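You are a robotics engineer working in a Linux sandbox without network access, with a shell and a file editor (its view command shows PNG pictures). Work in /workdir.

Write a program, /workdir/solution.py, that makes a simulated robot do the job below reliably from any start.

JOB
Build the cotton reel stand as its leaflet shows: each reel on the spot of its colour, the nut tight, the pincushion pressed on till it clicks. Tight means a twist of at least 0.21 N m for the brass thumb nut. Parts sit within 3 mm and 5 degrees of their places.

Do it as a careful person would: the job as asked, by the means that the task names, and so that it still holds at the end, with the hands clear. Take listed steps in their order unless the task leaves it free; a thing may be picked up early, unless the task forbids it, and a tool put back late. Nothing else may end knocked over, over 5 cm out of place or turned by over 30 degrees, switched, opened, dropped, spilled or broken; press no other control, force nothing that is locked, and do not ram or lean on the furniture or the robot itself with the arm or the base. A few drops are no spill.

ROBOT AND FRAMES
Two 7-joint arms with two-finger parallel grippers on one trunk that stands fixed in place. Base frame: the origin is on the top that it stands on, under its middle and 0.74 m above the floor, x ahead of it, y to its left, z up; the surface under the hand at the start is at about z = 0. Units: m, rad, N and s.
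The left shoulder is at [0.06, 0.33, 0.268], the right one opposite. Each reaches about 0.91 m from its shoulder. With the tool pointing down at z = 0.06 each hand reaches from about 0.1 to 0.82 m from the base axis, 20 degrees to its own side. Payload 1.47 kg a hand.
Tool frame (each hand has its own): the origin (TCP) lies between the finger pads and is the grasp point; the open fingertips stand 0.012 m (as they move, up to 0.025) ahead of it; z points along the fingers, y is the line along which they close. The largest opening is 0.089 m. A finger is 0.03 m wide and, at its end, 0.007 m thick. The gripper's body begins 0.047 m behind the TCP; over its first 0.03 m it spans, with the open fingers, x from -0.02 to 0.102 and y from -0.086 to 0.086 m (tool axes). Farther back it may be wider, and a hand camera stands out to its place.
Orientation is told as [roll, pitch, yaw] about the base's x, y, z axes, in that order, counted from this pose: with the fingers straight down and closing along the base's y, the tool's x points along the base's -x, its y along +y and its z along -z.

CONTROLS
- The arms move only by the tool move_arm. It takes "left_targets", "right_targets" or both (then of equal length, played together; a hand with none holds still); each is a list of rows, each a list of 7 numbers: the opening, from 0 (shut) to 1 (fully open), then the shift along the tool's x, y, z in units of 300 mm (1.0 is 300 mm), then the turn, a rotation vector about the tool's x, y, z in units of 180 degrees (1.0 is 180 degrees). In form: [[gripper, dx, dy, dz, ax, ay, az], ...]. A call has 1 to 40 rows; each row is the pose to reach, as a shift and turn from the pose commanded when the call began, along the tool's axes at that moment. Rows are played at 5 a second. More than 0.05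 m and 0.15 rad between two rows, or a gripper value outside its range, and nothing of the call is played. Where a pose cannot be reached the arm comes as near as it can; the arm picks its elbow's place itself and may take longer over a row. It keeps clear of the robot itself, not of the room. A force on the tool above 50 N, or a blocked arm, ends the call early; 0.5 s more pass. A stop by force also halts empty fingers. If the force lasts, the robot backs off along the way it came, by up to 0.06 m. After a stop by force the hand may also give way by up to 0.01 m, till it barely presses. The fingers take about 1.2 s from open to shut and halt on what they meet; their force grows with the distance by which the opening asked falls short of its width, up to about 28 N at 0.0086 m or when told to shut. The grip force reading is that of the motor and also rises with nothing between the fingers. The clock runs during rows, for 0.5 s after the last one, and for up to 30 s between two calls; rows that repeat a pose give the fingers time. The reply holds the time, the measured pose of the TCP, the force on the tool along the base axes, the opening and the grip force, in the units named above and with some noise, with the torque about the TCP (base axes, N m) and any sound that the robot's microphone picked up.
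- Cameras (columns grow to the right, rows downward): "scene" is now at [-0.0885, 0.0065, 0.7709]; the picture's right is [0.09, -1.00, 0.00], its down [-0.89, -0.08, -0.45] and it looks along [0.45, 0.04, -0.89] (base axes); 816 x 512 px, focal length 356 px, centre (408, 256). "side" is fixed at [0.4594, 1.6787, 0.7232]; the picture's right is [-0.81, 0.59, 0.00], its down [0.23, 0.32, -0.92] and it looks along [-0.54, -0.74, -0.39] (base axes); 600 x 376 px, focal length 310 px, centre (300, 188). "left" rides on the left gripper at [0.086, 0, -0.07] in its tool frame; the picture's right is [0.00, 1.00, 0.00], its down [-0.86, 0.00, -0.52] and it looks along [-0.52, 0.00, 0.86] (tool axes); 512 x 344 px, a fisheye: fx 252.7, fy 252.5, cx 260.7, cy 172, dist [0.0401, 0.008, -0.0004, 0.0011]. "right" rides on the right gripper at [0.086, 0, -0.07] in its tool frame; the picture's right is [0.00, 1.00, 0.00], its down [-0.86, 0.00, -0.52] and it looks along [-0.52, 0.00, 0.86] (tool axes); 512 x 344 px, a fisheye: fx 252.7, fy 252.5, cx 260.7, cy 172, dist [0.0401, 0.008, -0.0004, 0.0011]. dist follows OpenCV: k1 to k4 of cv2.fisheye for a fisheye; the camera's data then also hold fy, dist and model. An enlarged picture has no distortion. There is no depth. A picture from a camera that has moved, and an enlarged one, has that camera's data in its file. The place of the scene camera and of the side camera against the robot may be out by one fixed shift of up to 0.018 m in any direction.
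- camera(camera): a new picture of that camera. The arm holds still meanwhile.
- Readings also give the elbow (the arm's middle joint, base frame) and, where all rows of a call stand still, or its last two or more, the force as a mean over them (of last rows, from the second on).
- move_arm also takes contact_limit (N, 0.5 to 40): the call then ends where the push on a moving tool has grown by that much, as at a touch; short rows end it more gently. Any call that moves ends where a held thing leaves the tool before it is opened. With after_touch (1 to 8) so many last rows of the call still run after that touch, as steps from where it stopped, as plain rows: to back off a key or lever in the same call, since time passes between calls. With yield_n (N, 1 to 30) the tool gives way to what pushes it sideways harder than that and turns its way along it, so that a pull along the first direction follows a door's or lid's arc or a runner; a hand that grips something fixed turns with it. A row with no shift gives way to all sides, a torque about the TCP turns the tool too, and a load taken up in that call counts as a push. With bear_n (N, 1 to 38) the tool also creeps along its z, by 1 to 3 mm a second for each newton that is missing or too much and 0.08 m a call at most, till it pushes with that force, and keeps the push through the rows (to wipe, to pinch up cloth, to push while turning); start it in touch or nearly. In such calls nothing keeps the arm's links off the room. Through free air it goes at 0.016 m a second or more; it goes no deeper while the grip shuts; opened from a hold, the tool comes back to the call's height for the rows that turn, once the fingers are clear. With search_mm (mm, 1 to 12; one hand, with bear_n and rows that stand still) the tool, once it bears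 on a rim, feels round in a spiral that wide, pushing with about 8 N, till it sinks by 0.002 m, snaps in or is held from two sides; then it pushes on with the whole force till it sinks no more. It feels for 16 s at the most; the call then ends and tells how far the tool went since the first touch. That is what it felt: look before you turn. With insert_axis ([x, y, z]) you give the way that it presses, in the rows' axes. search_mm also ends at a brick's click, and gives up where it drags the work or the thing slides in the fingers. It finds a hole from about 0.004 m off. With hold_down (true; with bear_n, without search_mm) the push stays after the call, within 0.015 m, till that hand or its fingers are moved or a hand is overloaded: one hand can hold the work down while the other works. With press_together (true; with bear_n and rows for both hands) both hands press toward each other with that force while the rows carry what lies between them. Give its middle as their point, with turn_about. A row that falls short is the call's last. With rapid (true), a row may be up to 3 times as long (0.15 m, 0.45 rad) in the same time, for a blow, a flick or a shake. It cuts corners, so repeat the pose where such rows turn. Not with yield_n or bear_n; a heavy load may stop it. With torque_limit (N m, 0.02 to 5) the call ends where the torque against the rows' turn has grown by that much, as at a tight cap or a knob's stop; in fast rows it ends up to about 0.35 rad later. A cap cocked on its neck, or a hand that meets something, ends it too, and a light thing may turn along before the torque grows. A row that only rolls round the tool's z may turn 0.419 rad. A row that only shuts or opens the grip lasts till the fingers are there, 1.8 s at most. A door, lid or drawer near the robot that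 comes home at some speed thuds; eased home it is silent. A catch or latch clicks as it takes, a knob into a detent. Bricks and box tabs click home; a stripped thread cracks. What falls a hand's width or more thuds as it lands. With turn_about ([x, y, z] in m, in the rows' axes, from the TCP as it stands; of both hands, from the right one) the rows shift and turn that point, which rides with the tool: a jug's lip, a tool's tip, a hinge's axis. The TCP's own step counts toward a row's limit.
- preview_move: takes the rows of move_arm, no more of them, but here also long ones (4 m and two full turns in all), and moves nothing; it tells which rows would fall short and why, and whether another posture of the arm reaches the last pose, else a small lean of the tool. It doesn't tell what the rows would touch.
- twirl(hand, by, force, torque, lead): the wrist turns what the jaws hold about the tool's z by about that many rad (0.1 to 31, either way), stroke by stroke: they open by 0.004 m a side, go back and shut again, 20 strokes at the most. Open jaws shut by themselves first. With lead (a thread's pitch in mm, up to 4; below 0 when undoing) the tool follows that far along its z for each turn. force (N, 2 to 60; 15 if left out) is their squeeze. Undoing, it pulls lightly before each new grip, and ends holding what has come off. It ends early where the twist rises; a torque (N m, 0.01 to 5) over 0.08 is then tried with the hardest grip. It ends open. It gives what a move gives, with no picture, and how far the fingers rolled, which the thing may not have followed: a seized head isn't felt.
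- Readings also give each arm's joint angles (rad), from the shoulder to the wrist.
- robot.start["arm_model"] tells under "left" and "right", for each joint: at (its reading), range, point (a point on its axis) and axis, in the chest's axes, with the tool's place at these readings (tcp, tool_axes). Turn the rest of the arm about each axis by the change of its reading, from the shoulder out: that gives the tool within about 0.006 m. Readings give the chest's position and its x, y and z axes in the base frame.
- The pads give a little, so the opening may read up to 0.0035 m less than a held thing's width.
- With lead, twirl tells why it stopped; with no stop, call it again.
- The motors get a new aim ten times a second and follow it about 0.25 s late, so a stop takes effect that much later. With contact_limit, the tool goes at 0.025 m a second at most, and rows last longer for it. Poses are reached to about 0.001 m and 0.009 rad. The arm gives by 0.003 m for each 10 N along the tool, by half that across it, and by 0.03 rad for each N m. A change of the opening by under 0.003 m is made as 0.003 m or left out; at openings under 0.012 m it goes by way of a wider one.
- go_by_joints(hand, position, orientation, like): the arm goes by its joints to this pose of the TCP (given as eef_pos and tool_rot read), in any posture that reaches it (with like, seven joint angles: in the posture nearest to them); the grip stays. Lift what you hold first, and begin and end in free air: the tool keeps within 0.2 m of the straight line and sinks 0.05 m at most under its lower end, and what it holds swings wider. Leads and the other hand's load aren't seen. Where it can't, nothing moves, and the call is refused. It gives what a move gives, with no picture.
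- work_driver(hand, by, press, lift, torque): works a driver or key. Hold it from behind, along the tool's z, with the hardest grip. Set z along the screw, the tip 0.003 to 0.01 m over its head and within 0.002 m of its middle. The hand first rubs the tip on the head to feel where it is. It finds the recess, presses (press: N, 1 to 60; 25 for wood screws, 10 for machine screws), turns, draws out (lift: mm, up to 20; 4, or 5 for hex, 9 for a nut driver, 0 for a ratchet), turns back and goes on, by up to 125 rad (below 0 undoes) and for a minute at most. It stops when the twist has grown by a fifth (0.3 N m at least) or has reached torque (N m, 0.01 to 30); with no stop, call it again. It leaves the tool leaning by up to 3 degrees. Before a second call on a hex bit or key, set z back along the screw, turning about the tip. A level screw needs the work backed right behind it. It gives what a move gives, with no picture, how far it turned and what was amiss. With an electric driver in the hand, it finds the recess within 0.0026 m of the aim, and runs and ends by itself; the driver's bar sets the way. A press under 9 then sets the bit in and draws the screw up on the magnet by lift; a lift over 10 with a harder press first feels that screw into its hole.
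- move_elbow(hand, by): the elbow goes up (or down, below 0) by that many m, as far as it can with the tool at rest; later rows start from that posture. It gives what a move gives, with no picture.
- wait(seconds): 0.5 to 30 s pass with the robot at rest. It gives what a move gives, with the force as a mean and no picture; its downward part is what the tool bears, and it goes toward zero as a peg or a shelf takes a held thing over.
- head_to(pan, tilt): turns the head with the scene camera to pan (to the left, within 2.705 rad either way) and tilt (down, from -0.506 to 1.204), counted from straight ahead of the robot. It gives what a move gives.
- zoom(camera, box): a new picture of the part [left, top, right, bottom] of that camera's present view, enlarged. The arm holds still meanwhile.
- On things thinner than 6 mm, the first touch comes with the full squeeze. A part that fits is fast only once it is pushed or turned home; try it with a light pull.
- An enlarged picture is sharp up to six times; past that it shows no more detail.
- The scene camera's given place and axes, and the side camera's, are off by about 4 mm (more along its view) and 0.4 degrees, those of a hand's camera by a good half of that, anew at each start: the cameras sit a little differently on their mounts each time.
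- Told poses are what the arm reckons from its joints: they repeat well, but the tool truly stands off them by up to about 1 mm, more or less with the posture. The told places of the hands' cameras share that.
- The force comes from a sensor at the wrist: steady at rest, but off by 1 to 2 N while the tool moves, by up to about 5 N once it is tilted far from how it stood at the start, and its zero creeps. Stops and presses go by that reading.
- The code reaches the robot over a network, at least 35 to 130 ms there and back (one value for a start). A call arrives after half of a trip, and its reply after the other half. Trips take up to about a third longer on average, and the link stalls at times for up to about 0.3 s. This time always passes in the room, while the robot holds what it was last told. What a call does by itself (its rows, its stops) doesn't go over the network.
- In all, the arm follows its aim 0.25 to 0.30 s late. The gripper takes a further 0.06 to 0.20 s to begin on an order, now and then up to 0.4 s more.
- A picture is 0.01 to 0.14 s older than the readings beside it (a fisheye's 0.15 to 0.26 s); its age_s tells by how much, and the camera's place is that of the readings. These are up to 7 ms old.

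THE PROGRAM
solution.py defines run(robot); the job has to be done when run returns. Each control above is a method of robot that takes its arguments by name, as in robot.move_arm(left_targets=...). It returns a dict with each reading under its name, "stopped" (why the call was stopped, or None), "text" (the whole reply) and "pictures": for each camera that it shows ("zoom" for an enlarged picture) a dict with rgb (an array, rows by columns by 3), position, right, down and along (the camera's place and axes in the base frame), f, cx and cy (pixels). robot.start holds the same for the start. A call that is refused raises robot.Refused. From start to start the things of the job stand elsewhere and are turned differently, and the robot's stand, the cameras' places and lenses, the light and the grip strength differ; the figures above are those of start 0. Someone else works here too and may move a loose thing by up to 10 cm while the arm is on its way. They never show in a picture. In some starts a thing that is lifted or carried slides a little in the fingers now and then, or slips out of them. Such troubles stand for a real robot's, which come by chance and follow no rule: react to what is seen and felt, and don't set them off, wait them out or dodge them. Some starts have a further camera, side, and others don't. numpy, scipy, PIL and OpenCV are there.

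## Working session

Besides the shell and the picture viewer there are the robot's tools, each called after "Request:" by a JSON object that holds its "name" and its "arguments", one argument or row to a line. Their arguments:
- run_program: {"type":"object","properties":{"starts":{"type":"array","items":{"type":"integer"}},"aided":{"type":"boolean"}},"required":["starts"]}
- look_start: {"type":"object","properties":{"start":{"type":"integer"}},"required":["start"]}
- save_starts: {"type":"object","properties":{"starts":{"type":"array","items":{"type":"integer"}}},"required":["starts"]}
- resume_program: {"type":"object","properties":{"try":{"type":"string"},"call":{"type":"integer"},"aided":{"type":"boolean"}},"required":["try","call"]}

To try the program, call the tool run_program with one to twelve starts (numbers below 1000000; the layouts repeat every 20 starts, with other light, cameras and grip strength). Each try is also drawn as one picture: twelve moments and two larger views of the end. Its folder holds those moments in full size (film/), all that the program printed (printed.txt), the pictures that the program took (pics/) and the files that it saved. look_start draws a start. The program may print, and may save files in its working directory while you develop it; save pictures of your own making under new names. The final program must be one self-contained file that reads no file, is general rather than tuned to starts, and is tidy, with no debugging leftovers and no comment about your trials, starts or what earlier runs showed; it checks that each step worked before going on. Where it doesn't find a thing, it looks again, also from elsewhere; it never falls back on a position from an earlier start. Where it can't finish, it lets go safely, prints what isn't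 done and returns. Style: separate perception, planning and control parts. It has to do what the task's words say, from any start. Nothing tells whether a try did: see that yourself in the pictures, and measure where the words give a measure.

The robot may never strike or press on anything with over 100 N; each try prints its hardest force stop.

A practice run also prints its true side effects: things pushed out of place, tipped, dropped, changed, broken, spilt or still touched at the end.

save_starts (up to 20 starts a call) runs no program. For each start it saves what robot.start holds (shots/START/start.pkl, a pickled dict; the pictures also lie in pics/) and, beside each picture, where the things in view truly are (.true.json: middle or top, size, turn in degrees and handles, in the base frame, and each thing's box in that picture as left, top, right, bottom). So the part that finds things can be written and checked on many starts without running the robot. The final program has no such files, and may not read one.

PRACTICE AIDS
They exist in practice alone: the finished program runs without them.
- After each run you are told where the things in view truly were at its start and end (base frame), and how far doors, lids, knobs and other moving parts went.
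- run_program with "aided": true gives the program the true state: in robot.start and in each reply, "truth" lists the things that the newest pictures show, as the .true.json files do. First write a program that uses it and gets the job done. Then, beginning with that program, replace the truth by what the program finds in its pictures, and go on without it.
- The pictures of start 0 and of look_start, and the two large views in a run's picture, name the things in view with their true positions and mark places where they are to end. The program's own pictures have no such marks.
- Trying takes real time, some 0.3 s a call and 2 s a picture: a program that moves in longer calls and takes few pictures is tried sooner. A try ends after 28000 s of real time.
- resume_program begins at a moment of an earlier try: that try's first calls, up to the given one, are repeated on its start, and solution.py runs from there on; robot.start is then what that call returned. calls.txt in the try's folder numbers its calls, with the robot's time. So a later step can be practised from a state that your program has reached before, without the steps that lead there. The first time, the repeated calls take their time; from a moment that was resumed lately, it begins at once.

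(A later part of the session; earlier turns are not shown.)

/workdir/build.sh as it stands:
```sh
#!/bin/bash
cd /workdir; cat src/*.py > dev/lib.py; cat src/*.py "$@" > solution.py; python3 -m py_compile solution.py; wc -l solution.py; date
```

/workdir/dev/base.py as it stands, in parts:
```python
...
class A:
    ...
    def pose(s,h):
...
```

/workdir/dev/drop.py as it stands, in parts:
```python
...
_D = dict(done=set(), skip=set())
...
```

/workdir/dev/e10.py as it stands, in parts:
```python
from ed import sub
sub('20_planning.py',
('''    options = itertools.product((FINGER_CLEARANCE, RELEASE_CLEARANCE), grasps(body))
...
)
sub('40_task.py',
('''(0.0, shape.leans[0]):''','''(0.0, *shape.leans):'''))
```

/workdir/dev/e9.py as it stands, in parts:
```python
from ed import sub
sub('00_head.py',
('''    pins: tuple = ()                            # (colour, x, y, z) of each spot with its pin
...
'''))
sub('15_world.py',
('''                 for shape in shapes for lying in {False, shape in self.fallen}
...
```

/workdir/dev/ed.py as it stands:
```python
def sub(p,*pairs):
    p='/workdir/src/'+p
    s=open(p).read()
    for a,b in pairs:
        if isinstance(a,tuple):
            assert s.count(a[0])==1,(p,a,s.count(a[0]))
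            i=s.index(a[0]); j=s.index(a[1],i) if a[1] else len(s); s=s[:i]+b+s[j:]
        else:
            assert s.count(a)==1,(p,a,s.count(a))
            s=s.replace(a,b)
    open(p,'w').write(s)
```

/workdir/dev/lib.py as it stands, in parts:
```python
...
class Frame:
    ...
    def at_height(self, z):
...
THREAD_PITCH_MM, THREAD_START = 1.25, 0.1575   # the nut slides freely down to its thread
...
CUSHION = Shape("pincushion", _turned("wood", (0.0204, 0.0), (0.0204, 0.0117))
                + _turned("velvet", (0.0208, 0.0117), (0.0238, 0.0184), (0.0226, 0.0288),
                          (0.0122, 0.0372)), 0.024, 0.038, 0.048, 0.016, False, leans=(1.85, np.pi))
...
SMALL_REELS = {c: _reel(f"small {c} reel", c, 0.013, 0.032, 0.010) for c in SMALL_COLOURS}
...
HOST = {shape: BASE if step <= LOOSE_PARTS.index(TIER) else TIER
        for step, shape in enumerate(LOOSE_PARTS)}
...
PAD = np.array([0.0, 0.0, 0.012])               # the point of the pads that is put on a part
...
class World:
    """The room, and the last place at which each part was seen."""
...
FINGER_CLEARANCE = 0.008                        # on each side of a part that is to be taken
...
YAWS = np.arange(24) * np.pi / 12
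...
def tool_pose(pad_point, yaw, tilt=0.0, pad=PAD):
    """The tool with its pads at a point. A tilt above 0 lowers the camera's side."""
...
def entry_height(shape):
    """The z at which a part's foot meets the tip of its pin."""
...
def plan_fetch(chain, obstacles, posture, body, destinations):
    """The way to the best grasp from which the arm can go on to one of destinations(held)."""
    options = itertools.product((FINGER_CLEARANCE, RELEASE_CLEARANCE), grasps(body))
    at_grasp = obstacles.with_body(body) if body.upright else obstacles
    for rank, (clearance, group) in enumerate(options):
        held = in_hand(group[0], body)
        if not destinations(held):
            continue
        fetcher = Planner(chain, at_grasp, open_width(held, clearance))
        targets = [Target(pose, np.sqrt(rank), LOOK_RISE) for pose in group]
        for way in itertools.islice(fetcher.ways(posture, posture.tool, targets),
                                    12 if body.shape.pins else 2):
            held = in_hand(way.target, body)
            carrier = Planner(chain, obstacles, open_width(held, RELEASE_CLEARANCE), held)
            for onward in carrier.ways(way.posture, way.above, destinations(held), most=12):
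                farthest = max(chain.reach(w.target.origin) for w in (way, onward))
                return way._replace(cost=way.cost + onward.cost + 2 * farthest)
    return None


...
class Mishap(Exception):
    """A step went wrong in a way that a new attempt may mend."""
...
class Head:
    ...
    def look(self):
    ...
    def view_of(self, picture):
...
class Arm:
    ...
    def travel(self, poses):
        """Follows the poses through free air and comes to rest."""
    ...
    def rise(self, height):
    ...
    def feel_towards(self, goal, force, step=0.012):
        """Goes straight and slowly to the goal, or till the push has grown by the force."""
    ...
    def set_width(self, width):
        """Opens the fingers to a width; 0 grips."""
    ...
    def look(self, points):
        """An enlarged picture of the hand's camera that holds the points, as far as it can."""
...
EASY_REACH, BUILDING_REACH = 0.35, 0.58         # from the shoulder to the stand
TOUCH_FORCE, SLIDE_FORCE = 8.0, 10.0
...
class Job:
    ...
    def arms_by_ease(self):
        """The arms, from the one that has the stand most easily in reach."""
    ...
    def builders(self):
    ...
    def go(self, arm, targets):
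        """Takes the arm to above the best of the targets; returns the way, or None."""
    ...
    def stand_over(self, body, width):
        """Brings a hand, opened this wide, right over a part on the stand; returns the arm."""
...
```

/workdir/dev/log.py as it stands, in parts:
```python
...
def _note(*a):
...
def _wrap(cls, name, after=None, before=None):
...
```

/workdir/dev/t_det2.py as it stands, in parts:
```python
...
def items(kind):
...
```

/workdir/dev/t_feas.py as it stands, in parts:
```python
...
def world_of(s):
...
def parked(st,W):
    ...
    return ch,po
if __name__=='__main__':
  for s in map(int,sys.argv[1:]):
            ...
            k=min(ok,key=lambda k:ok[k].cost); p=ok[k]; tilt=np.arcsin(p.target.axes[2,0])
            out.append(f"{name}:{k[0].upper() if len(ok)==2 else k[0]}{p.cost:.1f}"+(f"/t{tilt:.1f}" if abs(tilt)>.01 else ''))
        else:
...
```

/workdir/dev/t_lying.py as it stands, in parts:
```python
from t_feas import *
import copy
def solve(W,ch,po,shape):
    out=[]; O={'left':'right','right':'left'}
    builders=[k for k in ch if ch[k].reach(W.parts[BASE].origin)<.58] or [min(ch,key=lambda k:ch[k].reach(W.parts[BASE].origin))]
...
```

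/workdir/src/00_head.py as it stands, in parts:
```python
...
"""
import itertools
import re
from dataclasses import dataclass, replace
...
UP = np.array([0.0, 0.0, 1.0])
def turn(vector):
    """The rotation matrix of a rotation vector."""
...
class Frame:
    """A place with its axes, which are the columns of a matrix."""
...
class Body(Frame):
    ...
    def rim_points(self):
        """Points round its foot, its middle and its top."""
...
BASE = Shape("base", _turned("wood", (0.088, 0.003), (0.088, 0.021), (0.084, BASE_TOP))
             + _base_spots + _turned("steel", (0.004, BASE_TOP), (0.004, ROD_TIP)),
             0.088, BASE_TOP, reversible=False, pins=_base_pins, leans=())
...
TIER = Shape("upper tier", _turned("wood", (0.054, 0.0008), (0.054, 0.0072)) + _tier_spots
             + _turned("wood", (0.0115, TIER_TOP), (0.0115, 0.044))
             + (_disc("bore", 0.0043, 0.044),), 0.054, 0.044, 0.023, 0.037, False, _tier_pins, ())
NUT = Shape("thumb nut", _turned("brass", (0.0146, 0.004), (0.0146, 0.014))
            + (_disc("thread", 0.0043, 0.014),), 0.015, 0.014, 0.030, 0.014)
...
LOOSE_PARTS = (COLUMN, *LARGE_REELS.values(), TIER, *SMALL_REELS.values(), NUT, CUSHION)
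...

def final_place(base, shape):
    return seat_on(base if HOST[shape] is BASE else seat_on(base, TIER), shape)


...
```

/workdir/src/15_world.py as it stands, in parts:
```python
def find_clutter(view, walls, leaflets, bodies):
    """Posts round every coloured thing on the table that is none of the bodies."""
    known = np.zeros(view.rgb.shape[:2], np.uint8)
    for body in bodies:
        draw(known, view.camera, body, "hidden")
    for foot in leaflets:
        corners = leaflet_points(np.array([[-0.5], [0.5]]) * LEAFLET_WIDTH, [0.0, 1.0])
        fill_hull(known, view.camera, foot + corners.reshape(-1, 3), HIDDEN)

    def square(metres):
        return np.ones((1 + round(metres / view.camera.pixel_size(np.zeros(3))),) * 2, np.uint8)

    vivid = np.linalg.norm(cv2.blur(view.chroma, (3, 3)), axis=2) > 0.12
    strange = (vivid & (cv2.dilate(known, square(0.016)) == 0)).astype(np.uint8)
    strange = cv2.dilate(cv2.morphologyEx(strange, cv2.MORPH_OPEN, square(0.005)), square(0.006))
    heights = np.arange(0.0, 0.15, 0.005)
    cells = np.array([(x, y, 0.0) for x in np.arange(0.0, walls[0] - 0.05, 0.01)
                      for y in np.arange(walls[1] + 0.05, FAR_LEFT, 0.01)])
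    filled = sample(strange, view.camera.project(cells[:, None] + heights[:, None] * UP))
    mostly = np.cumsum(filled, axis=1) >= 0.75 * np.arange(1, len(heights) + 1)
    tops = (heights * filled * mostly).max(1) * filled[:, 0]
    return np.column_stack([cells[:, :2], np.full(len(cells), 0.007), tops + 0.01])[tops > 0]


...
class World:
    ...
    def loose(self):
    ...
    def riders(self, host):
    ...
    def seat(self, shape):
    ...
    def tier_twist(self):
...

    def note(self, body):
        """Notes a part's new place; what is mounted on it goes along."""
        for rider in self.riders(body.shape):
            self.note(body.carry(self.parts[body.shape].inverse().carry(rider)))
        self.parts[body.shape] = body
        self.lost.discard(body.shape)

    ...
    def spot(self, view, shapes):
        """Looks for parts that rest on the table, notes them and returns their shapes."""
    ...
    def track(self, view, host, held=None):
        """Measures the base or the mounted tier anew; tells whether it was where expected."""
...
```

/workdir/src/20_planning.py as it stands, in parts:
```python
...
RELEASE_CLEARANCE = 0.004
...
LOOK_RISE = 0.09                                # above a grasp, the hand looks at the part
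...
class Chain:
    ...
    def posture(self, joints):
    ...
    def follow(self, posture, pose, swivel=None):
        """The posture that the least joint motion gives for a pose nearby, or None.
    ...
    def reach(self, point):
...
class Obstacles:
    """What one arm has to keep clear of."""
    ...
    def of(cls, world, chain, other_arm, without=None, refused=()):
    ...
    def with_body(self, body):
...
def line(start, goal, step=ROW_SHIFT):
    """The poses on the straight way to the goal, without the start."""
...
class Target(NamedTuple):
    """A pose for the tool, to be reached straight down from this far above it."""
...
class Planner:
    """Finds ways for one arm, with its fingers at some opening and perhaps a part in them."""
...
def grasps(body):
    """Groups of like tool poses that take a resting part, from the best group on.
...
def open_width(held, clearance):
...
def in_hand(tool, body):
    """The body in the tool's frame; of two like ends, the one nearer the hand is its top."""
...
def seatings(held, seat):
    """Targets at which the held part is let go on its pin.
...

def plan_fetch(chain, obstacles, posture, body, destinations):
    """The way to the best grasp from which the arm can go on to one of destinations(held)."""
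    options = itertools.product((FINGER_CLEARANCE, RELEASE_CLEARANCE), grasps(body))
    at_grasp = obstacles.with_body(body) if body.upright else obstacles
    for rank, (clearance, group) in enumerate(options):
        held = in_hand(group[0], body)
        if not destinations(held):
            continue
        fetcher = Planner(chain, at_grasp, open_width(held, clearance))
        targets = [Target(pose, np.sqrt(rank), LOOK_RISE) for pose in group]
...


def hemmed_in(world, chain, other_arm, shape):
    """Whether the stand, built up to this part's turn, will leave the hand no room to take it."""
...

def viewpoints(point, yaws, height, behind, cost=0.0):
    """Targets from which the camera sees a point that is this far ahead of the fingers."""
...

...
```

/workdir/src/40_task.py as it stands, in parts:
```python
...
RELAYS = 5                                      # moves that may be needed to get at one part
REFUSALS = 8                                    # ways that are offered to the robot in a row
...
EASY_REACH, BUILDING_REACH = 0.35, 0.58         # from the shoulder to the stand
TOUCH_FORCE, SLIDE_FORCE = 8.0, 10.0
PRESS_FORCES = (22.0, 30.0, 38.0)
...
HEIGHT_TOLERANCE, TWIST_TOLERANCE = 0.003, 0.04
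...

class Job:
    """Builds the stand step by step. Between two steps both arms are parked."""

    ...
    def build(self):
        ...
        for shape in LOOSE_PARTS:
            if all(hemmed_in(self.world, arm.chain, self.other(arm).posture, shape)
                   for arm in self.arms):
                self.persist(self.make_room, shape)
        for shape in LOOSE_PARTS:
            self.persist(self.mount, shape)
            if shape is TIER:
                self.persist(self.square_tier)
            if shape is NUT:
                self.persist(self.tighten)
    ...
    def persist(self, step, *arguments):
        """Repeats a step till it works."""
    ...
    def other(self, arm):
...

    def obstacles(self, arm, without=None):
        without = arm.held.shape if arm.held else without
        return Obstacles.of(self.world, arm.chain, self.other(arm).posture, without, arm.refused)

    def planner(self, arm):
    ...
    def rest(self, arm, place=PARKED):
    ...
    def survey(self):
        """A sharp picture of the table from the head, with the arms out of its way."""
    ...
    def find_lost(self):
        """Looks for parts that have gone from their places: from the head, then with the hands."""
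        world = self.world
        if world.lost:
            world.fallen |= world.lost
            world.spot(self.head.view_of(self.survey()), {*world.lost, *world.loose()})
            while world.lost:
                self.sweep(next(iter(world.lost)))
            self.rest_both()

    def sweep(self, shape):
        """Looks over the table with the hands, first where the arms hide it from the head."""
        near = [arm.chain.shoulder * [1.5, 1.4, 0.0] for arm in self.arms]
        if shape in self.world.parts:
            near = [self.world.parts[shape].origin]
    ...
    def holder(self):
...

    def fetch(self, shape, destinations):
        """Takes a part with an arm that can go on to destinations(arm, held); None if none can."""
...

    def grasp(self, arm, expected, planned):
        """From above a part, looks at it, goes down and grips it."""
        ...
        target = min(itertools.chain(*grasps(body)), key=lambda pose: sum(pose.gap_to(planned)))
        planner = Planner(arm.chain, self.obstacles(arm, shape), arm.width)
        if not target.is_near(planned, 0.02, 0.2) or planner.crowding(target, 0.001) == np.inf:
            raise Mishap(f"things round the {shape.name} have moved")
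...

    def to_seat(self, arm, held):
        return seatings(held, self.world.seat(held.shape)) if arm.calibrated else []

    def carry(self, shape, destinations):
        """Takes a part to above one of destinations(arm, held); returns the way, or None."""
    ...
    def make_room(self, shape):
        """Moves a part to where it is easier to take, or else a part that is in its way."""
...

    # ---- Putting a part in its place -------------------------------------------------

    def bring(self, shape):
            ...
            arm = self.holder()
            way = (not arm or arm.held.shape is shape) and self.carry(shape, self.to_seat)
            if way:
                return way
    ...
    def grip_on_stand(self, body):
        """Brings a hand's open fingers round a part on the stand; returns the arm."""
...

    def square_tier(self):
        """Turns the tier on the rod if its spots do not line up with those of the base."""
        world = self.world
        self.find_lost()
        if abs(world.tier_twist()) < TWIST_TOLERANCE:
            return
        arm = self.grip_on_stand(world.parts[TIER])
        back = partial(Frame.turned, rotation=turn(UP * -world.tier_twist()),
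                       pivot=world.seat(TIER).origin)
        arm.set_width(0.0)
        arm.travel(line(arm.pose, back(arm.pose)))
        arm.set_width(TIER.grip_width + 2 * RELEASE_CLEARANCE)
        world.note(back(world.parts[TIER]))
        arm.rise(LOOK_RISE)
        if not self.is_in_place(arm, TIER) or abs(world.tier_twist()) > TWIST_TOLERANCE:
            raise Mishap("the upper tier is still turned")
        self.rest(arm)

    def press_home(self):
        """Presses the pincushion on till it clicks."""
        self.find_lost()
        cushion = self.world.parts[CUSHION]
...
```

```bash
kill -- -$(cat /tmp/bash_jobs.1000/7f22cde3f970/pid) 2>/dev/null; pkill -f t_feas; cat /tmp/a.txt; cd /workdir/dev; cat > p1.py <<'E'
from ed import sub
sub('00_head.py',
(('def final_place(','LEAFLET_WIDTH'),''),
('import itertools\n','import copy\nimport itertools\n'))
sub('15_world.py',
('''    def note(self, body):
''','''    def at_turn_of(self, shape):
        """The world as it will be when this part's turn has come."""
        future = copy.copy(self)
        future.parts, future.mounted = dict(self.parts), set(self.mounted)
        for earlier in LOOSE_PARTS[:LOOSE_PARTS.index(shape)]:
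            future.parts[earlier] = future.seat(earlier)
            future.mounted.add(earlier)
        return future

    def note(self, body):
'''))
sub('20_planning.py',
(('def plan_fetch(','def viewpoints('),'''def way_to_fetch(chain, obstacles, posture, body, group, clearance, destinations):
    """The way to the best of some grasps from which the arm can go on to destinations(held)."""
    held = in_hand(group[0], body)
    if not destinations(held):
        return None
    at_grasp = obstacles.with_body(body) if body.upright else obstacles
    fetcher = Planner(chain, at_grasp, open_width(held, clearance))
    ways = fetcher.ways(posture, posture.tool, [Target(pose, 0.0, LOOK_RISE) for pose in group])
    for way in itertools.islice(ways, 12 if body.shape.pins else 2):
        held = in_hand(way.target, body)
        carrier = Planner(chain, obstacles, open_width(held, RELEASE_CLEARANCE), held)
        for onward in carrier.ways(way.posture, way.above, destinations(held), most=12):
            farthest = max(chain.reach(w.target.origin) for w in (way, onward))
            return way._replace(cost=way.cost + onward.cost + 2 * farthest)
    return None


'''))
sub('40_task.py',
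('''            if all(hemmed_in(self.world, arm.chain, self.other(arm).posture, shape)
                   for arm in self.arms):
                self.persist(self.make_room, shape)
''','''            self.persist(self.clear_ahead, shape)
'''),
('''            if shape is TIER:
                self.persist(self.square_tier)
''','''            if shape in (TIER, NUT):
                self.persist(self.square_tier)
'''),
('''    def obstacles(self, arm, without=None):
        without = arm.held.shape if arm.held else without
        return Obstacles.of(self.world, arm.chain, self.other(arm).posture, without, arm.refused)
''','''    def obstacles(self, arm, without=None, world=None):
        return Obstacles.of(world or self.world, arm.chain, self.other(arm).posture,
                            arm.held.shape if arm.held else without, arm.refused)
'''),
('''        """Looks for parts that have gone from their places: from the head, then with the hands."""
        world = self.world
        if world.lost:
            world.fallen |= world.lost
            world.spot(self.head.view_of(self.survey()), {*world.lost, *world.loose()})
''','''        """Looks for parts that have gone from their places: from the head, then with the hands.

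        Any other part that does not show upright may have been knocked over.
        """
        world = self.world
        if world.lost:
            world.fallen |= world.lost
            view, wanted = self.head.view_of(self.survey()), {*world.lost, *world.loose()}
            unseen = wanted - world.spot(view, wanted)
            if unseen - world.fallen:
                world.fallen |= unseen
                world.spot(view, wanted)
'''),
(('    def fetch(self','    def grasp(self'),'''    def plan_fetch(self, world, shape, destinations):
        """The best way to a part from which an arm can go on to destinations(arm, held).

        Returns the arm and its way, or None.
        """
        body = world.parts[shape]
        obstacles = {arm: self.obstacles(arm, shape, world) for arm in self.arms}
        for clearance, group in itertools.product(FINGER_CLEARANCES, grasps(body)):
            ways = {arm: way_to_fetch(arm.chain, obstacles[arm], arm.posture, body, group,
                                      clearance, partial(destinations, arm)) for arm in self.arms}
            if any(ways.values()):
                return min((item for item in ways.items() if item[1]), key=lambda i: i[1].cost)
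        return None

    def fetch(self, shape, destinations):
        """Takes a part with an arm that can go on to destinations(arm, held); None if none can."""
        for _ in range(REFUSALS):
            plan = self.plan_fetch(self.world, shape, destinations)
            if plan is None:
                return None
            arm, way = plan
            self.rest(self.other(arm))
            arm.set_width(way.opening)
            if arm.follow(way):
                self.grasp(arm, self.world.parts[shape], way.target)
                return arm
        raise Mishap(f"the robot refused every way to the {shape.name}")

'''),
('''    def to_seat(self, arm, held):
        return seatings(held, self.world.seat(held.shape)) if arm.calibrated else []

''',''),
('''class Job:
''','''def to_seat(world, arm, held):
    return seatings(held, world.seat(held.shape)) if arm.calibrated else []


class Job:
'''),
('''    # ---- Putting a part in its place ---''','''    def clear_ahead(self, shape):
        """Moves a part away from the stand if, at its turn, the stand would be in the way."""
        for _ in range(RELAYS):
            future = self.world.at_turn_of(shape)
            apart = np.linalg.norm(future.parts[shape].origin - future.parts[BASE].origin)
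            if not self.holder() and not self.world.lost and (
                    apart > STAND_SURROUND or self.plan_fetch(future, shape, partial(to_seat, future))):
                return
            self.make_room(shape)

    # ---- Putting a part in its place ---'''),
('self.carry(shape, self.to_seat)\n','self.carry(shape, partial(to_seat, self.world))\n'),
('TOUCH_FORCE, SLIDE_FORCE','STAND_SURROUND = 0.2                            # within this, the stand may hem a part in\nTOUCH_FORCE, SLIDE_FORCE ='),
('SLIDE_FORCE = =','SLIDE_FORCE ='),
(('    def square_tier','    def press_home'),'''    def square_tier(self):
        """Turns the tier, by its hub or by a reel, till its spots line up with the base's."""
        world = self.world
        self.find_lost()
        if abs(world.tier_twist()) < TWIST_TOLERANCE:
            return
        handle = next(iter(world.riders(TIER)), world.parts[TIER])
        arm = self.grip_on_stand(handle)
        back = partial(Frame.turned, rotation=turn(UP * -world.tier_twist()),
                       pivot=world.seat(TIER).origin)
        arm.set_width(0.0)
        arm.travel(line(arm.pose, back(arm.pose)))
        arm.set_width(handle.shape.grip_width + 2 * RELEASE_CLEARANCE)
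        world.note(back(world.parts[TIER]))
        arm.rise(0.06)
        self.track(arm.look(world.parts[TIER].rim_points()), TIER)
        if abs(world.tier_twist()) > TWIST_TOLERANCE:
            raise Mishap("the upper tier is still turned")
        self.rest(arm)

'''),
('''        planner = Planner(arm.chain, self.obstacles(arm, shape), arm.width)
''','''        planner = Planner(arm.chain, self.obstacles(arm, shape), arm.width)
'''))
E
python3 p1.py 2>&1 | tail -3; grep -n "FINGER_CLEARANCE\|SLIDE_FORCE =" ../src/*.py; sed -n '/def stand_over/,/def square_tier/p' ../src/40_task.py
```

```text
0 col:l4.4/t0.3 red:L1.6 ora:R1.8 yel:L2.7/t0.3 gre:L1.4 blu:L1.4 pur:L3.1/t0.3 tie:R2.3 swh:R1.8 sbl:L1.8 spi:R2.1 nut:L1.9 pin:R1.3 66
2 col:L3.4 red:L1.6 ora:l4.4/t-0.6 yel:l3.4/t0.6 gre:L2.5/t0.3 blu:R1.6 pur:L3.6/t0.6 tie:R2.3 swh:R1.8 sbl:L1.8 spi:r4.1/t0.6 nut:R1.6 pin:R1.4 146
4 col:R3.6 red:L1.8 ora:R1.6 yel:L1.7 gre:l3.7/t0.6 blu:R1.6 pur:R1.7 tie:R2.3 swh:R3.5/t0.3 sbl:R3.0/t0.3 spi:R1.7 nut:r1.5 pin:R1.2 77
6 col:L3.5 red:L2.6/t0.3 ora:L1.4 yel:L1.5 gre:L1.3 blu:R4.8/t0.9 pur:L3.2/t0.3 tie:R2.3 swh:R1.7 sbl:L1.7 spi:R1.7 nut:L1.6 pin:R2.3/t0.3 114
8 col:L3.4 red:L1.5 ora:L1.6 yel:L2.8/t0.3 gre:L1.6 blu:R2.8/t0.3 pur:L1.8 tie:R2.4 swh:R1.7 sbl:R1.8 spi:L1.7 nut:R1.5 pin:R2.3/t0.3 68
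10 col:R3.6 red:r3.0/t0.3 ora:r1.7 yel:R1.6 gre:R1.3 blu:L2.2 pur:r4.4/t0.9 tie:r2.1 swh:r3.9/t0.6 sbl:r1.9 spi:r2.2 nut:r1.3 pin:r1.5 53
12 col:L3.2 red:L2.4/t0.3 ora:l1.3 yel:L1.3 gre:L2.8/t0.3 blu:L1.5 pur:L3.0/t0.3 tie:r4.1/t0.6 swh:R1.9 sbl:R1.7 spi:R1.8 nut:R1.4 pin:R1.2 84
14 col:R3.4 red:L1.6 ora:L1.5 yel:L2.8/t0.3 gre:L1.7 blu:R2.4/t0.3 pur:R1.7 tie:R2.9/t0.3 swh:r2.3 sbl:r1.6 spi:R1.6 nut:r1.2 pin:r1.2 20
../src/20_planning.py:11:FINGER_CLEARANCE = 0.008                        # on each side of a part that is to be taken
../src/40_task.py:13:TOUCH_FORCE, SLIDE_FORCE = 8.0, 10.0
../src/40_task.py:243:        for clearance, group in itertools.product(FINGER_CLEARANCES, grasps(body)):
../src/40_task.py:309:                arm.let_go(FINGER_CLEARANCE)
    def stand_over(self, body, width):
        """Brings a hand, opened this wide, right over a part on the stand; returns the arm."""
        shape = body.shape
        height = max(body.origin[2] + shape.height, entry_height(shape)) + 0.035
        for arm in self.builders():
            self.rest(self.other(arm))
            arm.set_width(width)
            top = self.world.seat(shape).at_height(height).origin
            if self.go(arm, [Target(tool_pose(top, yaw)) for yaw in YAWS]):
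                self.track(arm.look(self.world.parts[HOST[shape]].rim_points()), HOST[shape])
                top = self.world.seat(shape).at_height(height - 0.01).origin
                arm.travel([tool_pose(top, arm.pose.yaw)])
                return arm
        raise Mishap(f"neither arm can stand over the {shape.name}")

    def push_on(self, arm, body, force):
        """Pushes on a part's top with the fingertips, and lifts them off again."""
        start = arm.pose
        touching = start.at_height(body.origin[2] + body.shape.height + FINGER_TIP)
        arm.travel(line(start, touching.shifted(UP * 0.005)))
        arm.feel_towards(touching.shifted(UP * -0.015), force, step=0.002)
        arm.travel(line(arm.pose, start))

    def grip_on_stand(self, body):
        """Brings a hand's open fingers round a part on the stand; returns the arm."""
        shape = body.shape
        arm = self.stand_over(body, shape.grip_width + 2 * RELEASE_CLEARANCE)
        goal = arm.pose.at_height(body.origin[2] + shape.grip_height + PAD[2])
        if arm.feel_towards(goal, TOUCH_FORCE)["stopped"]:
            raise Mishap(f"the fingers met something beside the {shape.name}")
        return arm

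    def square_tier(self):
```

```bash
cd /workdir/dev; cat > p1.py <<'E'
from ed import sub
sub('40_task.py',
('''        for clearance, group in itertools.product(FINGER_CLEARANCES, grasps(body)):
''','''        options = itertools.product((FINGER_CLEARANCE, RELEASE_CLEARANCE), grasps(body))
        for clearance, group in options:
'''),
('''            self.rest(self.other(arm))
            arm.set_width(way.opening)
''','''            arm.set_width(way.opening)
'''),
('''                return arm
        raise Mishap(f"the robot refused''','''                return arm
            self.rest(arm)
        raise Mishap(f"the robot refused'''),
(('    def clear_ahead','    # ---- Putting a part in its place'),'''    def will_be_hemmed_in(self, shape):
        """Whether the stand, built up to this part's turn, will leave no way to take it."""
        future = self.world.at_turn_of(shape)
        apart = np.linalg.norm(future.parts[shape].origin - future.parts[BASE].origin)
        return apart < STAND_SURROUND and not self.plan_fetch(future, shape,
                                                              partial(to_seat, future))

    def clear_ahead(self, shape):
        """Moves a part away from the stand while that is still possible."""
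        for _ in range(RELAYS):
            self.find_lost()
            if self.holder() or self.will_be_hemmed_in(shape):
                self.make_room(shape)
            else:
                break

'''),
(('    def stand_over','                self.track(arm.look(self.world.parts[HOST[shape]].rim_points()), HOST[shape])'),
'''    def stand_over(self, body, width, grip=None):
        """Brings a hand, opened this wide, right over a part on the stand; returns the arm.

        From there the pads can go straight down to the z of a grip, if one is given.
        """
        shape = body.shape
        height = max(body.origin[2] + shape.height, entry_height(shape)) + 0.035
        for arm in self.builders():
            self.rest(self.other(arm))
            arm.set_width(width)
            end = self.world.seat(shape).at_height(grip or height).origin
            if self.go(arm, [Target(tool_pose(end, yaw), 0.0, height - end[2]) for yaw in YAWS]):
'''),
('''        shape = body.shape
        arm = self.stand_over(body, shape.grip_width + 2 * RELEASE_CLEARANCE)
        goal = arm.pose.at_height(body.origin[2] + shape.grip_height + PAD[2])
        if arm.feel_towards(goal, TOUCH_FORCE)["stopped"]:
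''','''        shape, grip = body.shape, body.origin[2] + body.shape.grip_height
        arm = self.stand_over(body, shape.grip_width + 2 * RELEASE_CLEARANCE, grip)
        if arm.feel_towards(arm.pose.at_height(grip + PAD[2]), TOUCH_FORCE)["stopped"]:
'''))
E
python3 p1.py; cd ..; ./build.sh; grep -n "final_place\|hemmed_in\|plan_fetch" dev/lib.py; cat > dev/t_job.py <<'E'
from t_feas import *
from types import SimpleNamespace as NS
def job_of(st,W):
    ch,po=parked(st,W); j=Job.__new__(Job); j.world=W
    class A:
        def __init__(s,k): s.side=k; s.chain=ch[k]; s.posture=po[k]; s.held=None; s.refused=[]; s.calibrated=True
    j.arms=[A(k) for k in ch]
    for a in j.arms: a.calibrated=a.chain.reach(W.parts[BASE].origin)<BUILDING_REACH or a is j.arms_by_ease()[0]
    return j
if __name__=='__main__':
  for s in map(int,sys.argv[1:]):
    st,W=world_of(s); j=job_of(st,W); out=[]; t0=time.time()
    hem=[sh.name for sh in LOOSE_PARTS if j.will_be_hemmed_in(sh)]; t1=time.time()
    for sh in LOOSE_PARTS:
        F=W.at_turn_of(sh); p=j.plan_fetch(F,sh,partial(to_seat,F)); name=sh.name.replace(' reel','').replace('small ','s').replace('upper ','').replace('thumb ','')[:3]
        tilt=p and np.arcsin(p[1].target.axes[2,0])
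        out.append(f"{name}:{p[0].side[0]}{p[1].cost:.1f}"+(f"/t{tilt:.1f}" if abs(tilt)>.01 else '') if p else name+':RELAY')
    F=W.at_turn_of(CUSHION); F.parts[NUT]=F.parts[NUT].at_height(THREAD_START); ok=[]
    for b in (F.parts[NUT],F.parts[SMALL_REELS['white']]):
        g=b.origin[2]+b.shape.grip_height; h=max(b.origin[2]+b.shape.height,entry_height(b.shape))+.035
        ok.append([a.side[0] for a in j.builders() if next(Planner(a.chain,j.obstacles(a,None,F),b.shape.grip_width+.008).ways(a.posture,a.posture.tool,[Target(tool_pose(b.at_height(g).origin,y),0,h-g) for y in YAWS]),None)])
    print(s,' '.join(out),'HEM',hem,ok,round(t1-t0),round(time.time()-t1),flush=True)
E
cd dev; (timeout 500 python3 t_job.py $(seq 0 2 19) > /tmp/a.txt 2>&1 &); timeout 500 python3 t_job.py $(seq 1 2 19); sleep 20; cat /tmp/a.txt
```

```text
2265 solution.py
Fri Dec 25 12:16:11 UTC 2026
1963:    def plan_fetch(self, world, shape, destinations):
1981:            plan = self.plan_fetch(self.world, shape, destinations)
2053:    def will_be_hemmed_in(self, shape):
2057:        return apart < STAND_SURROUND and not self.plan_fetch(future, shape,
2064:            if self.holder() or self.will_be_hemmed_in(shape):
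1 col:r3.6 red:r1.6 ora:r1.9 yel:r1.7 gre:r1.8 blu:r2.0 pur:r1.6/t0.3 tie:r2.0/t0.3 swh:r2.6/t0.6 sbl:r2.1/t0.3 spi:r2.2/t0.6 nut:r1.3 pin:r1.2 HEM [] [['r'], ['r']] 2 5
3 col:l2.2/t0.6 red:l1.7 ora:r1.7 yel:l1.8/t0.3 gre:l1.4 blu:l1.5 pur:l2.0/t0.3 tie:r2.3 swh:r2.1/t0.3 sbl:RELAY spi:l1.8 nut:r1.5/t0.3 pin:r1.3 HEM ['small black reel'] [['l', 'r'], ['l', 'r']] 3 20
5 col:l3.2/t0.3 red:l1.7/t0.6 ora:l1.7 yel:l1.4 gre:l1.6 blu:l1.5 pur:l1.7 tie:r2.3 swh:r1.8 sbl:l1.6 spi:r2.3/t0.3 nut:r1.6 pin:r1.3 HEM [] [['l', 'r'], ['l', 'r']] 2 15
7 col:l3.4 red:l1.5 ora:l1.6 yel:l1.5 gre:l1.5 blu:l1.3 pur:l1.9 tie:r2.4 swh:r2.3/t0.6 sbl:r2.0 spi:r2.2/t0.3 nut:r1.6 pin:r1.4 HEM [] [['l', 'r'], ['l', 'r']] 2 25
9 col:l3.4 red:r1.5 ora:l1.6 yel:l1.6/t0.3 gre:l1.4 blu:r1.7 pur:l1.7 tie:r2.5 swh:r1.9 sbl:l1.8 spi:l2.3 nut:l1.5 pin:r1.4 HEM [] [['l', 'r'], ['l', 'r']] 2 19
11 col:l3.6 red:l1.6 ora:r1.6 yel:r1.5 gre:l1.8 blu:l1.6 pur:l1.7 tie:r2.3 swh:l2.0 sbl:l2.1 spi:r2.3/t0.6 nut:r1.4/t0.6 pin:r1.2/t0.3 HEM [] [['r', 'l'], ['r', 'l']] 4 18
13 col:l3.3/t0.3 red:l1.7 ora:l1.9 yel:l1.7 gre:l1.5 blu:l1.5 pur:r1.6 tie:r2.3 swh:r1.9 sbl:r1.9 spi:l1.9 nut:r1.5 pin:r1.8 HEM [] [['r', 'l'], ['r', 'l']] 3 11
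15 col:l3.5 red:l1.7 ora:l1.6 yel:l1.6 gre:l1.6 blu:l2.0/t0.6 pur:l2.0 tie:r2.5/t0.3 swh:l2.3 sbl:l2.4/t0.6 spi:r1.9 nut:r1.6 pin:r1.6 HEM [] [['l', 'r'], ['l', 'r']] 1 31
17 col:l3.3/t0.3 red:l1.4 ora:l1.7 yel:l1.5 gre:l1.8 blu:r1.7 pur:l1.7 tie:r2.7/t0.3 swh:l1.8 sbl:l1.8 spi:l1.9 nut:r1.7 pin:r1.4 HEM [] [['l', 'r'], ['l', 'r']] 2 21
19 col:l3.2/t0.3 red:r1.4 ora:l1.9/t0.3 yel:l1.5 gre:l1.4 blu:l1.4 pur:l1.7/t-0.6 tie:r2.6 swh:r1.8 sbl:r2.0 spi:l1.8 nut:r1.4/t-0.6 pin:r1.5/t0.3 HEM [] [['l', 'r'], ['l', 'r']] 3 31
0 col:l3.4/t0.3 red:l1.6 ora:r1.8 yel:l1.7/t0.3 gre:l1.4 blu:l1.4 pur:l2.1/t0.3 tie:r2.3 swh:r1.8 sbl:l1.8 spi:r2.1 nut:l1.9 pin:r1.3 HEM [] [['l', 'r'], ['l', 'r']] 3 34
2 col:l3.4 red:l1.6 ora:l2.4/t-0.6 yel:l1.7/t0.6 gre:l1.5/t0.3 blu:r1.6 pur:l1.9/t0.6 tie:r2.3 swh:r1.8 sbl:l1.8 spi:r2.4/t0.6 nut:r1.6 pin:r1.4 HEM [] [['l', 'r'], ['l', 'r']] 0 35
4 col:r3.6 red:l1.8 ora:r1.6 yel:l1.7 gre:l2.0/t0.6 blu:r1.6 pur:r1.7 tie:r2.3 swh:r2.5/t0.3 sbl:r2.0/t0.3 spi:r1.7 nut:r1.5 pin:r1.2 HEM [] [['r', 'l'], ['r', 'l']] 7 24
6 col:l3.5 red:l1.6/t0.3 ora:l1.4 yel:l1.5 gre:l1.3 blu:r2.6/t0.9 pur:l2.2/t0.3 tie:r2.3 swh:r1.7 sbl:l1.7 spi:r1.7 nut:l1.6 pin:r1.3/t0.3 HEM [] [['l', 'r'], ['l', 'r']] 0 61
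8 col:l3.4 red:l1.5 ora:l1.6 yel:l1.8/t0.3 gre:l1.6 blu:r1.8/t0.3 pur:l1.8 tie:r2.4 swh:r1.7 sbl:r1.8 spi:l1.7 nut:r1.5 pin:r1.3/t0.3 HEM [] [['r', 'l'], ['r', 'l']] 4 25
10 col:r3.6 red:r2.0/t0.3 ora:r1.7 yel:r1.6 gre:r1.3 blu:r2.2/t0.3 pur:r2.2/t0.9 tie:r2.1 swh:r2.1/t0.6 sbl:r1.9 spi:r2.2 nut:r1.3 pin:r1.5 HEM [] [['r'], ['r']] 1 10
```

```bash
cd /workdir; cat >> dev/drop.py <<'E'
_tt = World.tier_twist
World.tier_twist = lambda w: _tt(w) + _D.get('twist', 0.0)
def _twist_first(job, shape):
    if shape is NUT and 'tw' not in _D:
        _D['tw'] = 1; _D['twist'] = 0.15; _note('== TWIST', _tt(job.world))
        try: job.persist(job.square_tier)
        except Unfinished: pass
        _D['twist'] = 0.0; _note('== TWISTED', _tt(job.world))
_wrap(Job, 'mount', before=_twist_first)
_wrap(Job, 'square_tier', lambda r, j: _note('== squared', _tt(j.world)))
E
./build.sh dev/log.py dev/drop.py; cat /tmp/a.txt | tail -4
```

```text
2392 solution.py
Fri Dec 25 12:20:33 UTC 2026
6 col:l3.5 red:l1.6/t0.3 ora:l1.4 yel:l1.5 gre:l1.3 blu:r2.6/t0.9 pur:l2.2/t0.3 tie:r2.3 swh:r1.7 sbl:l1.7 spi:r1.7 nut:l1.6 pin:r1.3/t0.3 HEM [] [['l', 'r'], ['l', 'r']] 0 61
8 col:l3.4 red:l1.5 ora:l1.6 yel:l1.8/t0.3 gre:l1.6 blu:r1.8/t0.3 pur:l1.8 tie:r2.4 swh:r1.7 sbl:r1.8 spi:l1.7 nut:r1.5 pin:r1.3/t0.3 HEM [] [['r', 'l'], ['r', 'l']] 4 25
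10 col:r3.6 red:r2.0/t0.3 ora:r1.7 yel:r1.6 gre:r1.3 blu:r2.2/t0.3 pur:r2.2/t0.9 tie:r2.1 swh:r2.1/t0.6 sbl:r1.9 spi:r2.2 nut:r1.3 pin:r1.5 HEM [] [['r'], ['r']] 1 10
12 col:l3.2 red:l1.4/t0.3 ora:l1.3 yel:l1.3 gre:l1.8/t0.3 blu:l1.5 pur:l2.0/t0.3 tie:r2.3/t0.6 swh:r1.9 sbl:r1.7 spi:r1.8 nut:r1.4 pin:r1.2 HEM [] [['l', 'r'], ['l', 'r']] 10 33
```

Request:
{"name": "run_program", "arguments": {
  "starts": [25,29,32],
  "aided": true
}}

```text
start 25: the program ran to its end; ended at 1068 s after 682 calls; force stops 0; side effects: none; picture: runs/022_start25/film.png
truly, at the start (base frame, m): reel stand base middle [0.276, 0.058, 0.09], turned 74.0 degrees; red cotton reel middle [0.164, 0.265, 0.023], turned -7.0 degrees; orange cotton reel middle [0.465, 0.032, 0.023], turned -122.0 degrees; yellow cotton reel middle [0.401, 0.216, 0.023], turned -78.0 degrees; green cotton reel middle [0.461, 0.122, 0.023], turned -76.0 degrees; blue cotton reel middle [0.412, 0.364, 0.023], turned -122.0 degrees; purple cotton reel middle [0.458, 0.197, 0.023], turned -30.0 degrees; small white cotton reel middle [0.261, -0.144, 0.016], turned -107.0 degrees; small black cotton reel middle [0.117, 0.042, 0.016], turned 80.0 degrees; small pink cotton reel middle [0.179, -0.214, 0.016], turned 102.0 degrees; turned column middle [0.234, 0.358, 0.04], turned 28.0 degrees; upper tier middle [0.466, -0.214, 0.022], turned -169.0 degrees; brass thumb nut middle [0.456, -0.1, 0.007], turned -174.0 degrees; pincushion middle [0.324, -0.284, 0.019], turned -137.0 degrees; reel stand leaflet middle [0.628, 0.091, 0.133], turned -88.0 degrees; red peg middle [0.401, 0.58, 0.065], turned 90.0 degrees
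truly, at the end (base frame, m): reel stand base middle [0.276, 0.058, 0.09], turned 74.0 degrees; red cotton reel middle [0.384, 0.364, 0.015], turned -156.0 degrees; orange cotton reel middle [0.232, 0.104, 0.049], turned 38.0 degrees; yellow cotton reel middle [0.214, 0.042, 0.049], turned 113.0 degrees; green cotton reel middle [0.337, 0.051, 0.049], turned -49.0 degrees; blue cotton reel middle [0.32, 0.013, 0.049], turned -68.0 degrees; purple cotton reel middle [0.18, -0.078, 0.023], turned -38.0 degrees; small white cotton reel middle [0.261, -0.144, 0.016], turned -107.0 degrees; small black cotton reel middle [0.117, 0.042, 0.016], turned 80.0 degrees; small pink cotton reel middle [0.179, -0.214, 0.016], turned 102.0 degrees; turned column middle [0.276, 0.059, 0.066], turned 26.0 degrees; upper tier middle [0.41, -0.085, 0.031], turned -47.0 degrees; brass thumb nut middle [0.456, -0.1, 0.007], turned -173.0 degrees; pincushion middle [0.324, -0.284, 0.019], turned -137.0 degrees; red peg middle [0.401, 0.58, 0.065], turned 90.0 degrees
Trying again: dropped on purpose.
Trying again: the red reel is not between the fingers.
Trying again: the red reel is not where it was.
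Trying again: the red reel is not between the fingers.
Trying again: dropped on purpose.
Trying again: dropped on purpose.
Trying again: dropped on purpose.
Trying again: dropped on purpose.
Trying again: dropped on purpose.
Trying again: the left arm fell short.
While withdrawing: the left arm fell short.
Trying again: the left arm fell short.
While withdrawing: the left arm fell short.
Trying again: the left arm fell short.
While withdrawing: the left arm fell short.
Trying again: dropped on purpose.
Trying again: the upper tier is not where it was.
Trying again: the upper tier is not where it was.
Trying again: the upper tier is not where it was.
Stopped because 4 attempts at one step failed. Not done: the upper tier is not in its place; the small white reel is not in its place; the small black reel is not in its place; the small pink reel is not in its place; the thumb nut is not in its place; the pincushion is not in its place; the nut is not tight; the pincushion is not pressed on.

start 29: the program ran to its end; ended at 1514 s after 937 calls; force stops 0; side effects: none; picture: runs/022_start29/film.png
truly, at the start (base frame, m): reel stand base middle [0.378, 0.06, 0.09], turned -90.0 degrees; red cotton reel middle [0.198, 0.093, 0.023], turned 114.0 degrees; orange cotton reel middle [0.358, 0.359, 0.023], turned -58.0 degrees; yellow cotton reel middle [0.201, 0.185, 0.023], turned -41.0 degrees; green cotton reel middle [0.456, 0.384, 0.023], turned 149.0 degrees; blue cotton reel middle [0.471, -0.096, 0.023], turned -12.0 degrees; purple cotton reel middle [0.246, 0.017, 0.023], turned -81.0 degrees; small white cotton reel middle [0.491, -0.215, 0.016], turned 133.0 degrees; small black cotton reel middle [0.168, -0.04, 0.016], turned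 113.0 degrees; small pink cotton reel middle [0.254, -0.235, 0.016], turned 64.0 degrees; turned column middle [0.457, 0.252, 0.04], turned 127.0 degrees; upper tier middle [0.336, -0.116, 0.022], turned 91.0 degrees; brass thumb nut middle [0.231, -0.066, 0.007], turned -116.0 degrees; pincushion middle [0.522, -0.305, 0.019], turned -95.0 degrees; reel stand leaflet middle [0.627, 0.06, 0.133], turned -90.0 degrees
truly, at the end (base frame, m): reel stand base middle [0.379, 0.059, 0.09], turned -90.0 degrees; red cotton reel middle [0.378, -0.005, 0.049], turned -158.0 degrees; orange cotton reel middle [0.434, 0.027, 0.049], turned -52.0 degrees; yellow cotton reel middle [0.409, 0.102, 0.049], turned -90.0 degrees; green cotton reel middle [0.378, 0.124, 0.049], turned 54.0 degrees; blue cotton reel middle [0.323, 0.092, 0.049], turned 99.0 degrees; purple cotton reel middle [0.323, 0.028, 0.049], turned 38.0 degrees; small white cotton reel middle [0.394, 0.026, 0.13], turned 98.0 degrees; small black cotton reel middle [0.402, 0.09, 0.13], turned 176.0 degrees; small pink cotton reel middle [0.342, 0.064, 0.13], turned -29.0 degrees; turned column middle [0.379, 0.059, 0.066], turned -127.0 degrees; upper tier middle [0.379, 0.06, 0.128], turned -97.0 degrees; brass thumb nut middle [0.371, 0.036, 0.126], turned -129.0 degrees; pincushion middle [0.522, -0.305, 0.019], turned -95.0 degrees; red peg middle [0.401, 0.58, 0.065], turned 90.0 degrees
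Trying again: dropped on purpose.
Trying again: dropped on purpose.
Trying again: the left arm was stopped: stopped in row 5 (left hand): the held thing left the tool; the commanded pose is now the measured one.
Trying again: dropped on purpose.
Trying again: the yellow reel is not between the fingers.
Trying again: things round the yellow reel have moved.
Trying again: dropped on purpose.
Trying again: dropped on purpose.
Trying again: dropped on purpose.
Trying again: dropped on purpose.
Trying again: dropped on purpose.
Trying again: dropped on purpose.
Trying again: dropped on purpose.
Trying again: the upper tier is still turned.
Trying again: dropped on purpose.
Stopped because the thumb nut can't be found. Not done: the thumb nut is not in its place; the pincushion is not in its place; the nut is not tight; the pincushion is not pressed on.

start 32: the program ran to its end; ended at 1615 s after 1004 calls; force stops 0; side effects: none; picture: runs/022_start32/film.png
truly, at the start (base frame, m): reel stand base middle [0.224, 0.025, 0.09], turned 93.0 degrees; red cotton reel middle [0.227, 0.256, 0.023], turned -143.0 degrees; orange cotton reel middle [0.432, 0.357, 0.023], turned -13.0 degrees; yellow cotton reel middle [0.306, 0.218, 0.023], turned 50.0 degrees; green cotton reel middle [0.29, 0.324, 0.023], turned -159.0 degrees; blue cotton reel middle [0.421, 0.019, 0.023], turned -66.0 degrees; purple cotton reel middle [0.16, 0.175, 0.023], turned 75.0 degrees; small white cotton reel middle [0.455, -0.074, 0.016], turned 61.0 degrees; small black cotton reel middle [0.412, -0.179, 0.016], turned 21.0 degrees; small pink cotton reel middle [0.362, -0.111, 0.016], turned 29.0 degrees; turned column middle [0.374, 0.373, 0.04], turned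 -91.0 degrees; upper tier middle [0.183, -0.229, 0.022], turned -8.0 degrees; brass thumb nut middle [0.403, -0.311, 0.007], turned -84.0 degrees; pincushion middle [0.342, -0.244, 0.019], turned -85.0 degrees; reel stand leaflet middle [0.624, 0.074, 0.133], turned -90.0 degrees
truly, at the end (base frame, m): reel stand base middle [0.224, 0.025, 0.09], turned 93.0 degrees; red cotton reel middle [0.109, 0.238, 0.015], turned 108.0 degrees; orange cotton reel middle [0.167, 0.055, 0.049], turned 95.0 degrees; yellow cotton reel middle [0.171, -0.009, 0.049], turned -68.0 degrees; green cotton reel middle [0.228, -0.039, 0.049], turned 83.0 degrees; blue cotton reel middle [0.281, -0.004, 0.049], turned -173.0 degrees; purple cotton reel middle [0.279, 0.06, 0.049], turned 144.0 degrees; small white cotton reel middle [0.205, 0.056, 0.13], turned 55.0 degrees; small black cotton reel middle [0.207, -0.006, 0.13], turned -38.0 degrees; small pink cotton reel middle [0.262, 0.026, 0.13], turned -158.0 degrees; turned column middle [0.225, 0.026, 0.066], turned 162.0 degrees; upper tier middle [0.224, 0.026, 0.128], turned 92.0 degrees; brass thumb nut middle [0.224, 0.025, 0.157], turned 157.0 degrees; pincushion middle [0.342, -0.244, 0.019], turned -85.0 degrees; red peg middle [0.401, 0.58, 0.065], turned 90.0 degrees
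Trying again: dropped on purpose.
Trying again: dropped on purpose.
Trying again: the red reel is not between the fingers.
Trying again: the red reel is not between the fingers.
Trying again: the red reel is not between the fingers.
Trying again: dropped on purpose.
Trying again: dropped on purpose.
Trying again: dropped on purpose.
Trying again: dropped on purpose.
Trying again: dropped on purpose.
Trying again: the upper tier is not between the fingers.
Trying again: things round the upper tier have moved.
Trying again: dropped on purpose.
Trying again: dropped on purpose.
Trying again: dropped on purpose.
Trying again: dropped on purpose.
Trying again: the thumb nut is not between the fingers.
Trying again: the thumb nut is not between the fingers.
Trying again: the upper tier is still turned.
Trying again: the upper tier is still turned.
Trying again: the upper tier is still turned.
Trying again: the upper tier is still turned.
Stopped because 4 attempts at one step failed. Not done: the pincushion is not in its place; the nut is not tight; the pincushion is not pressed on.
```

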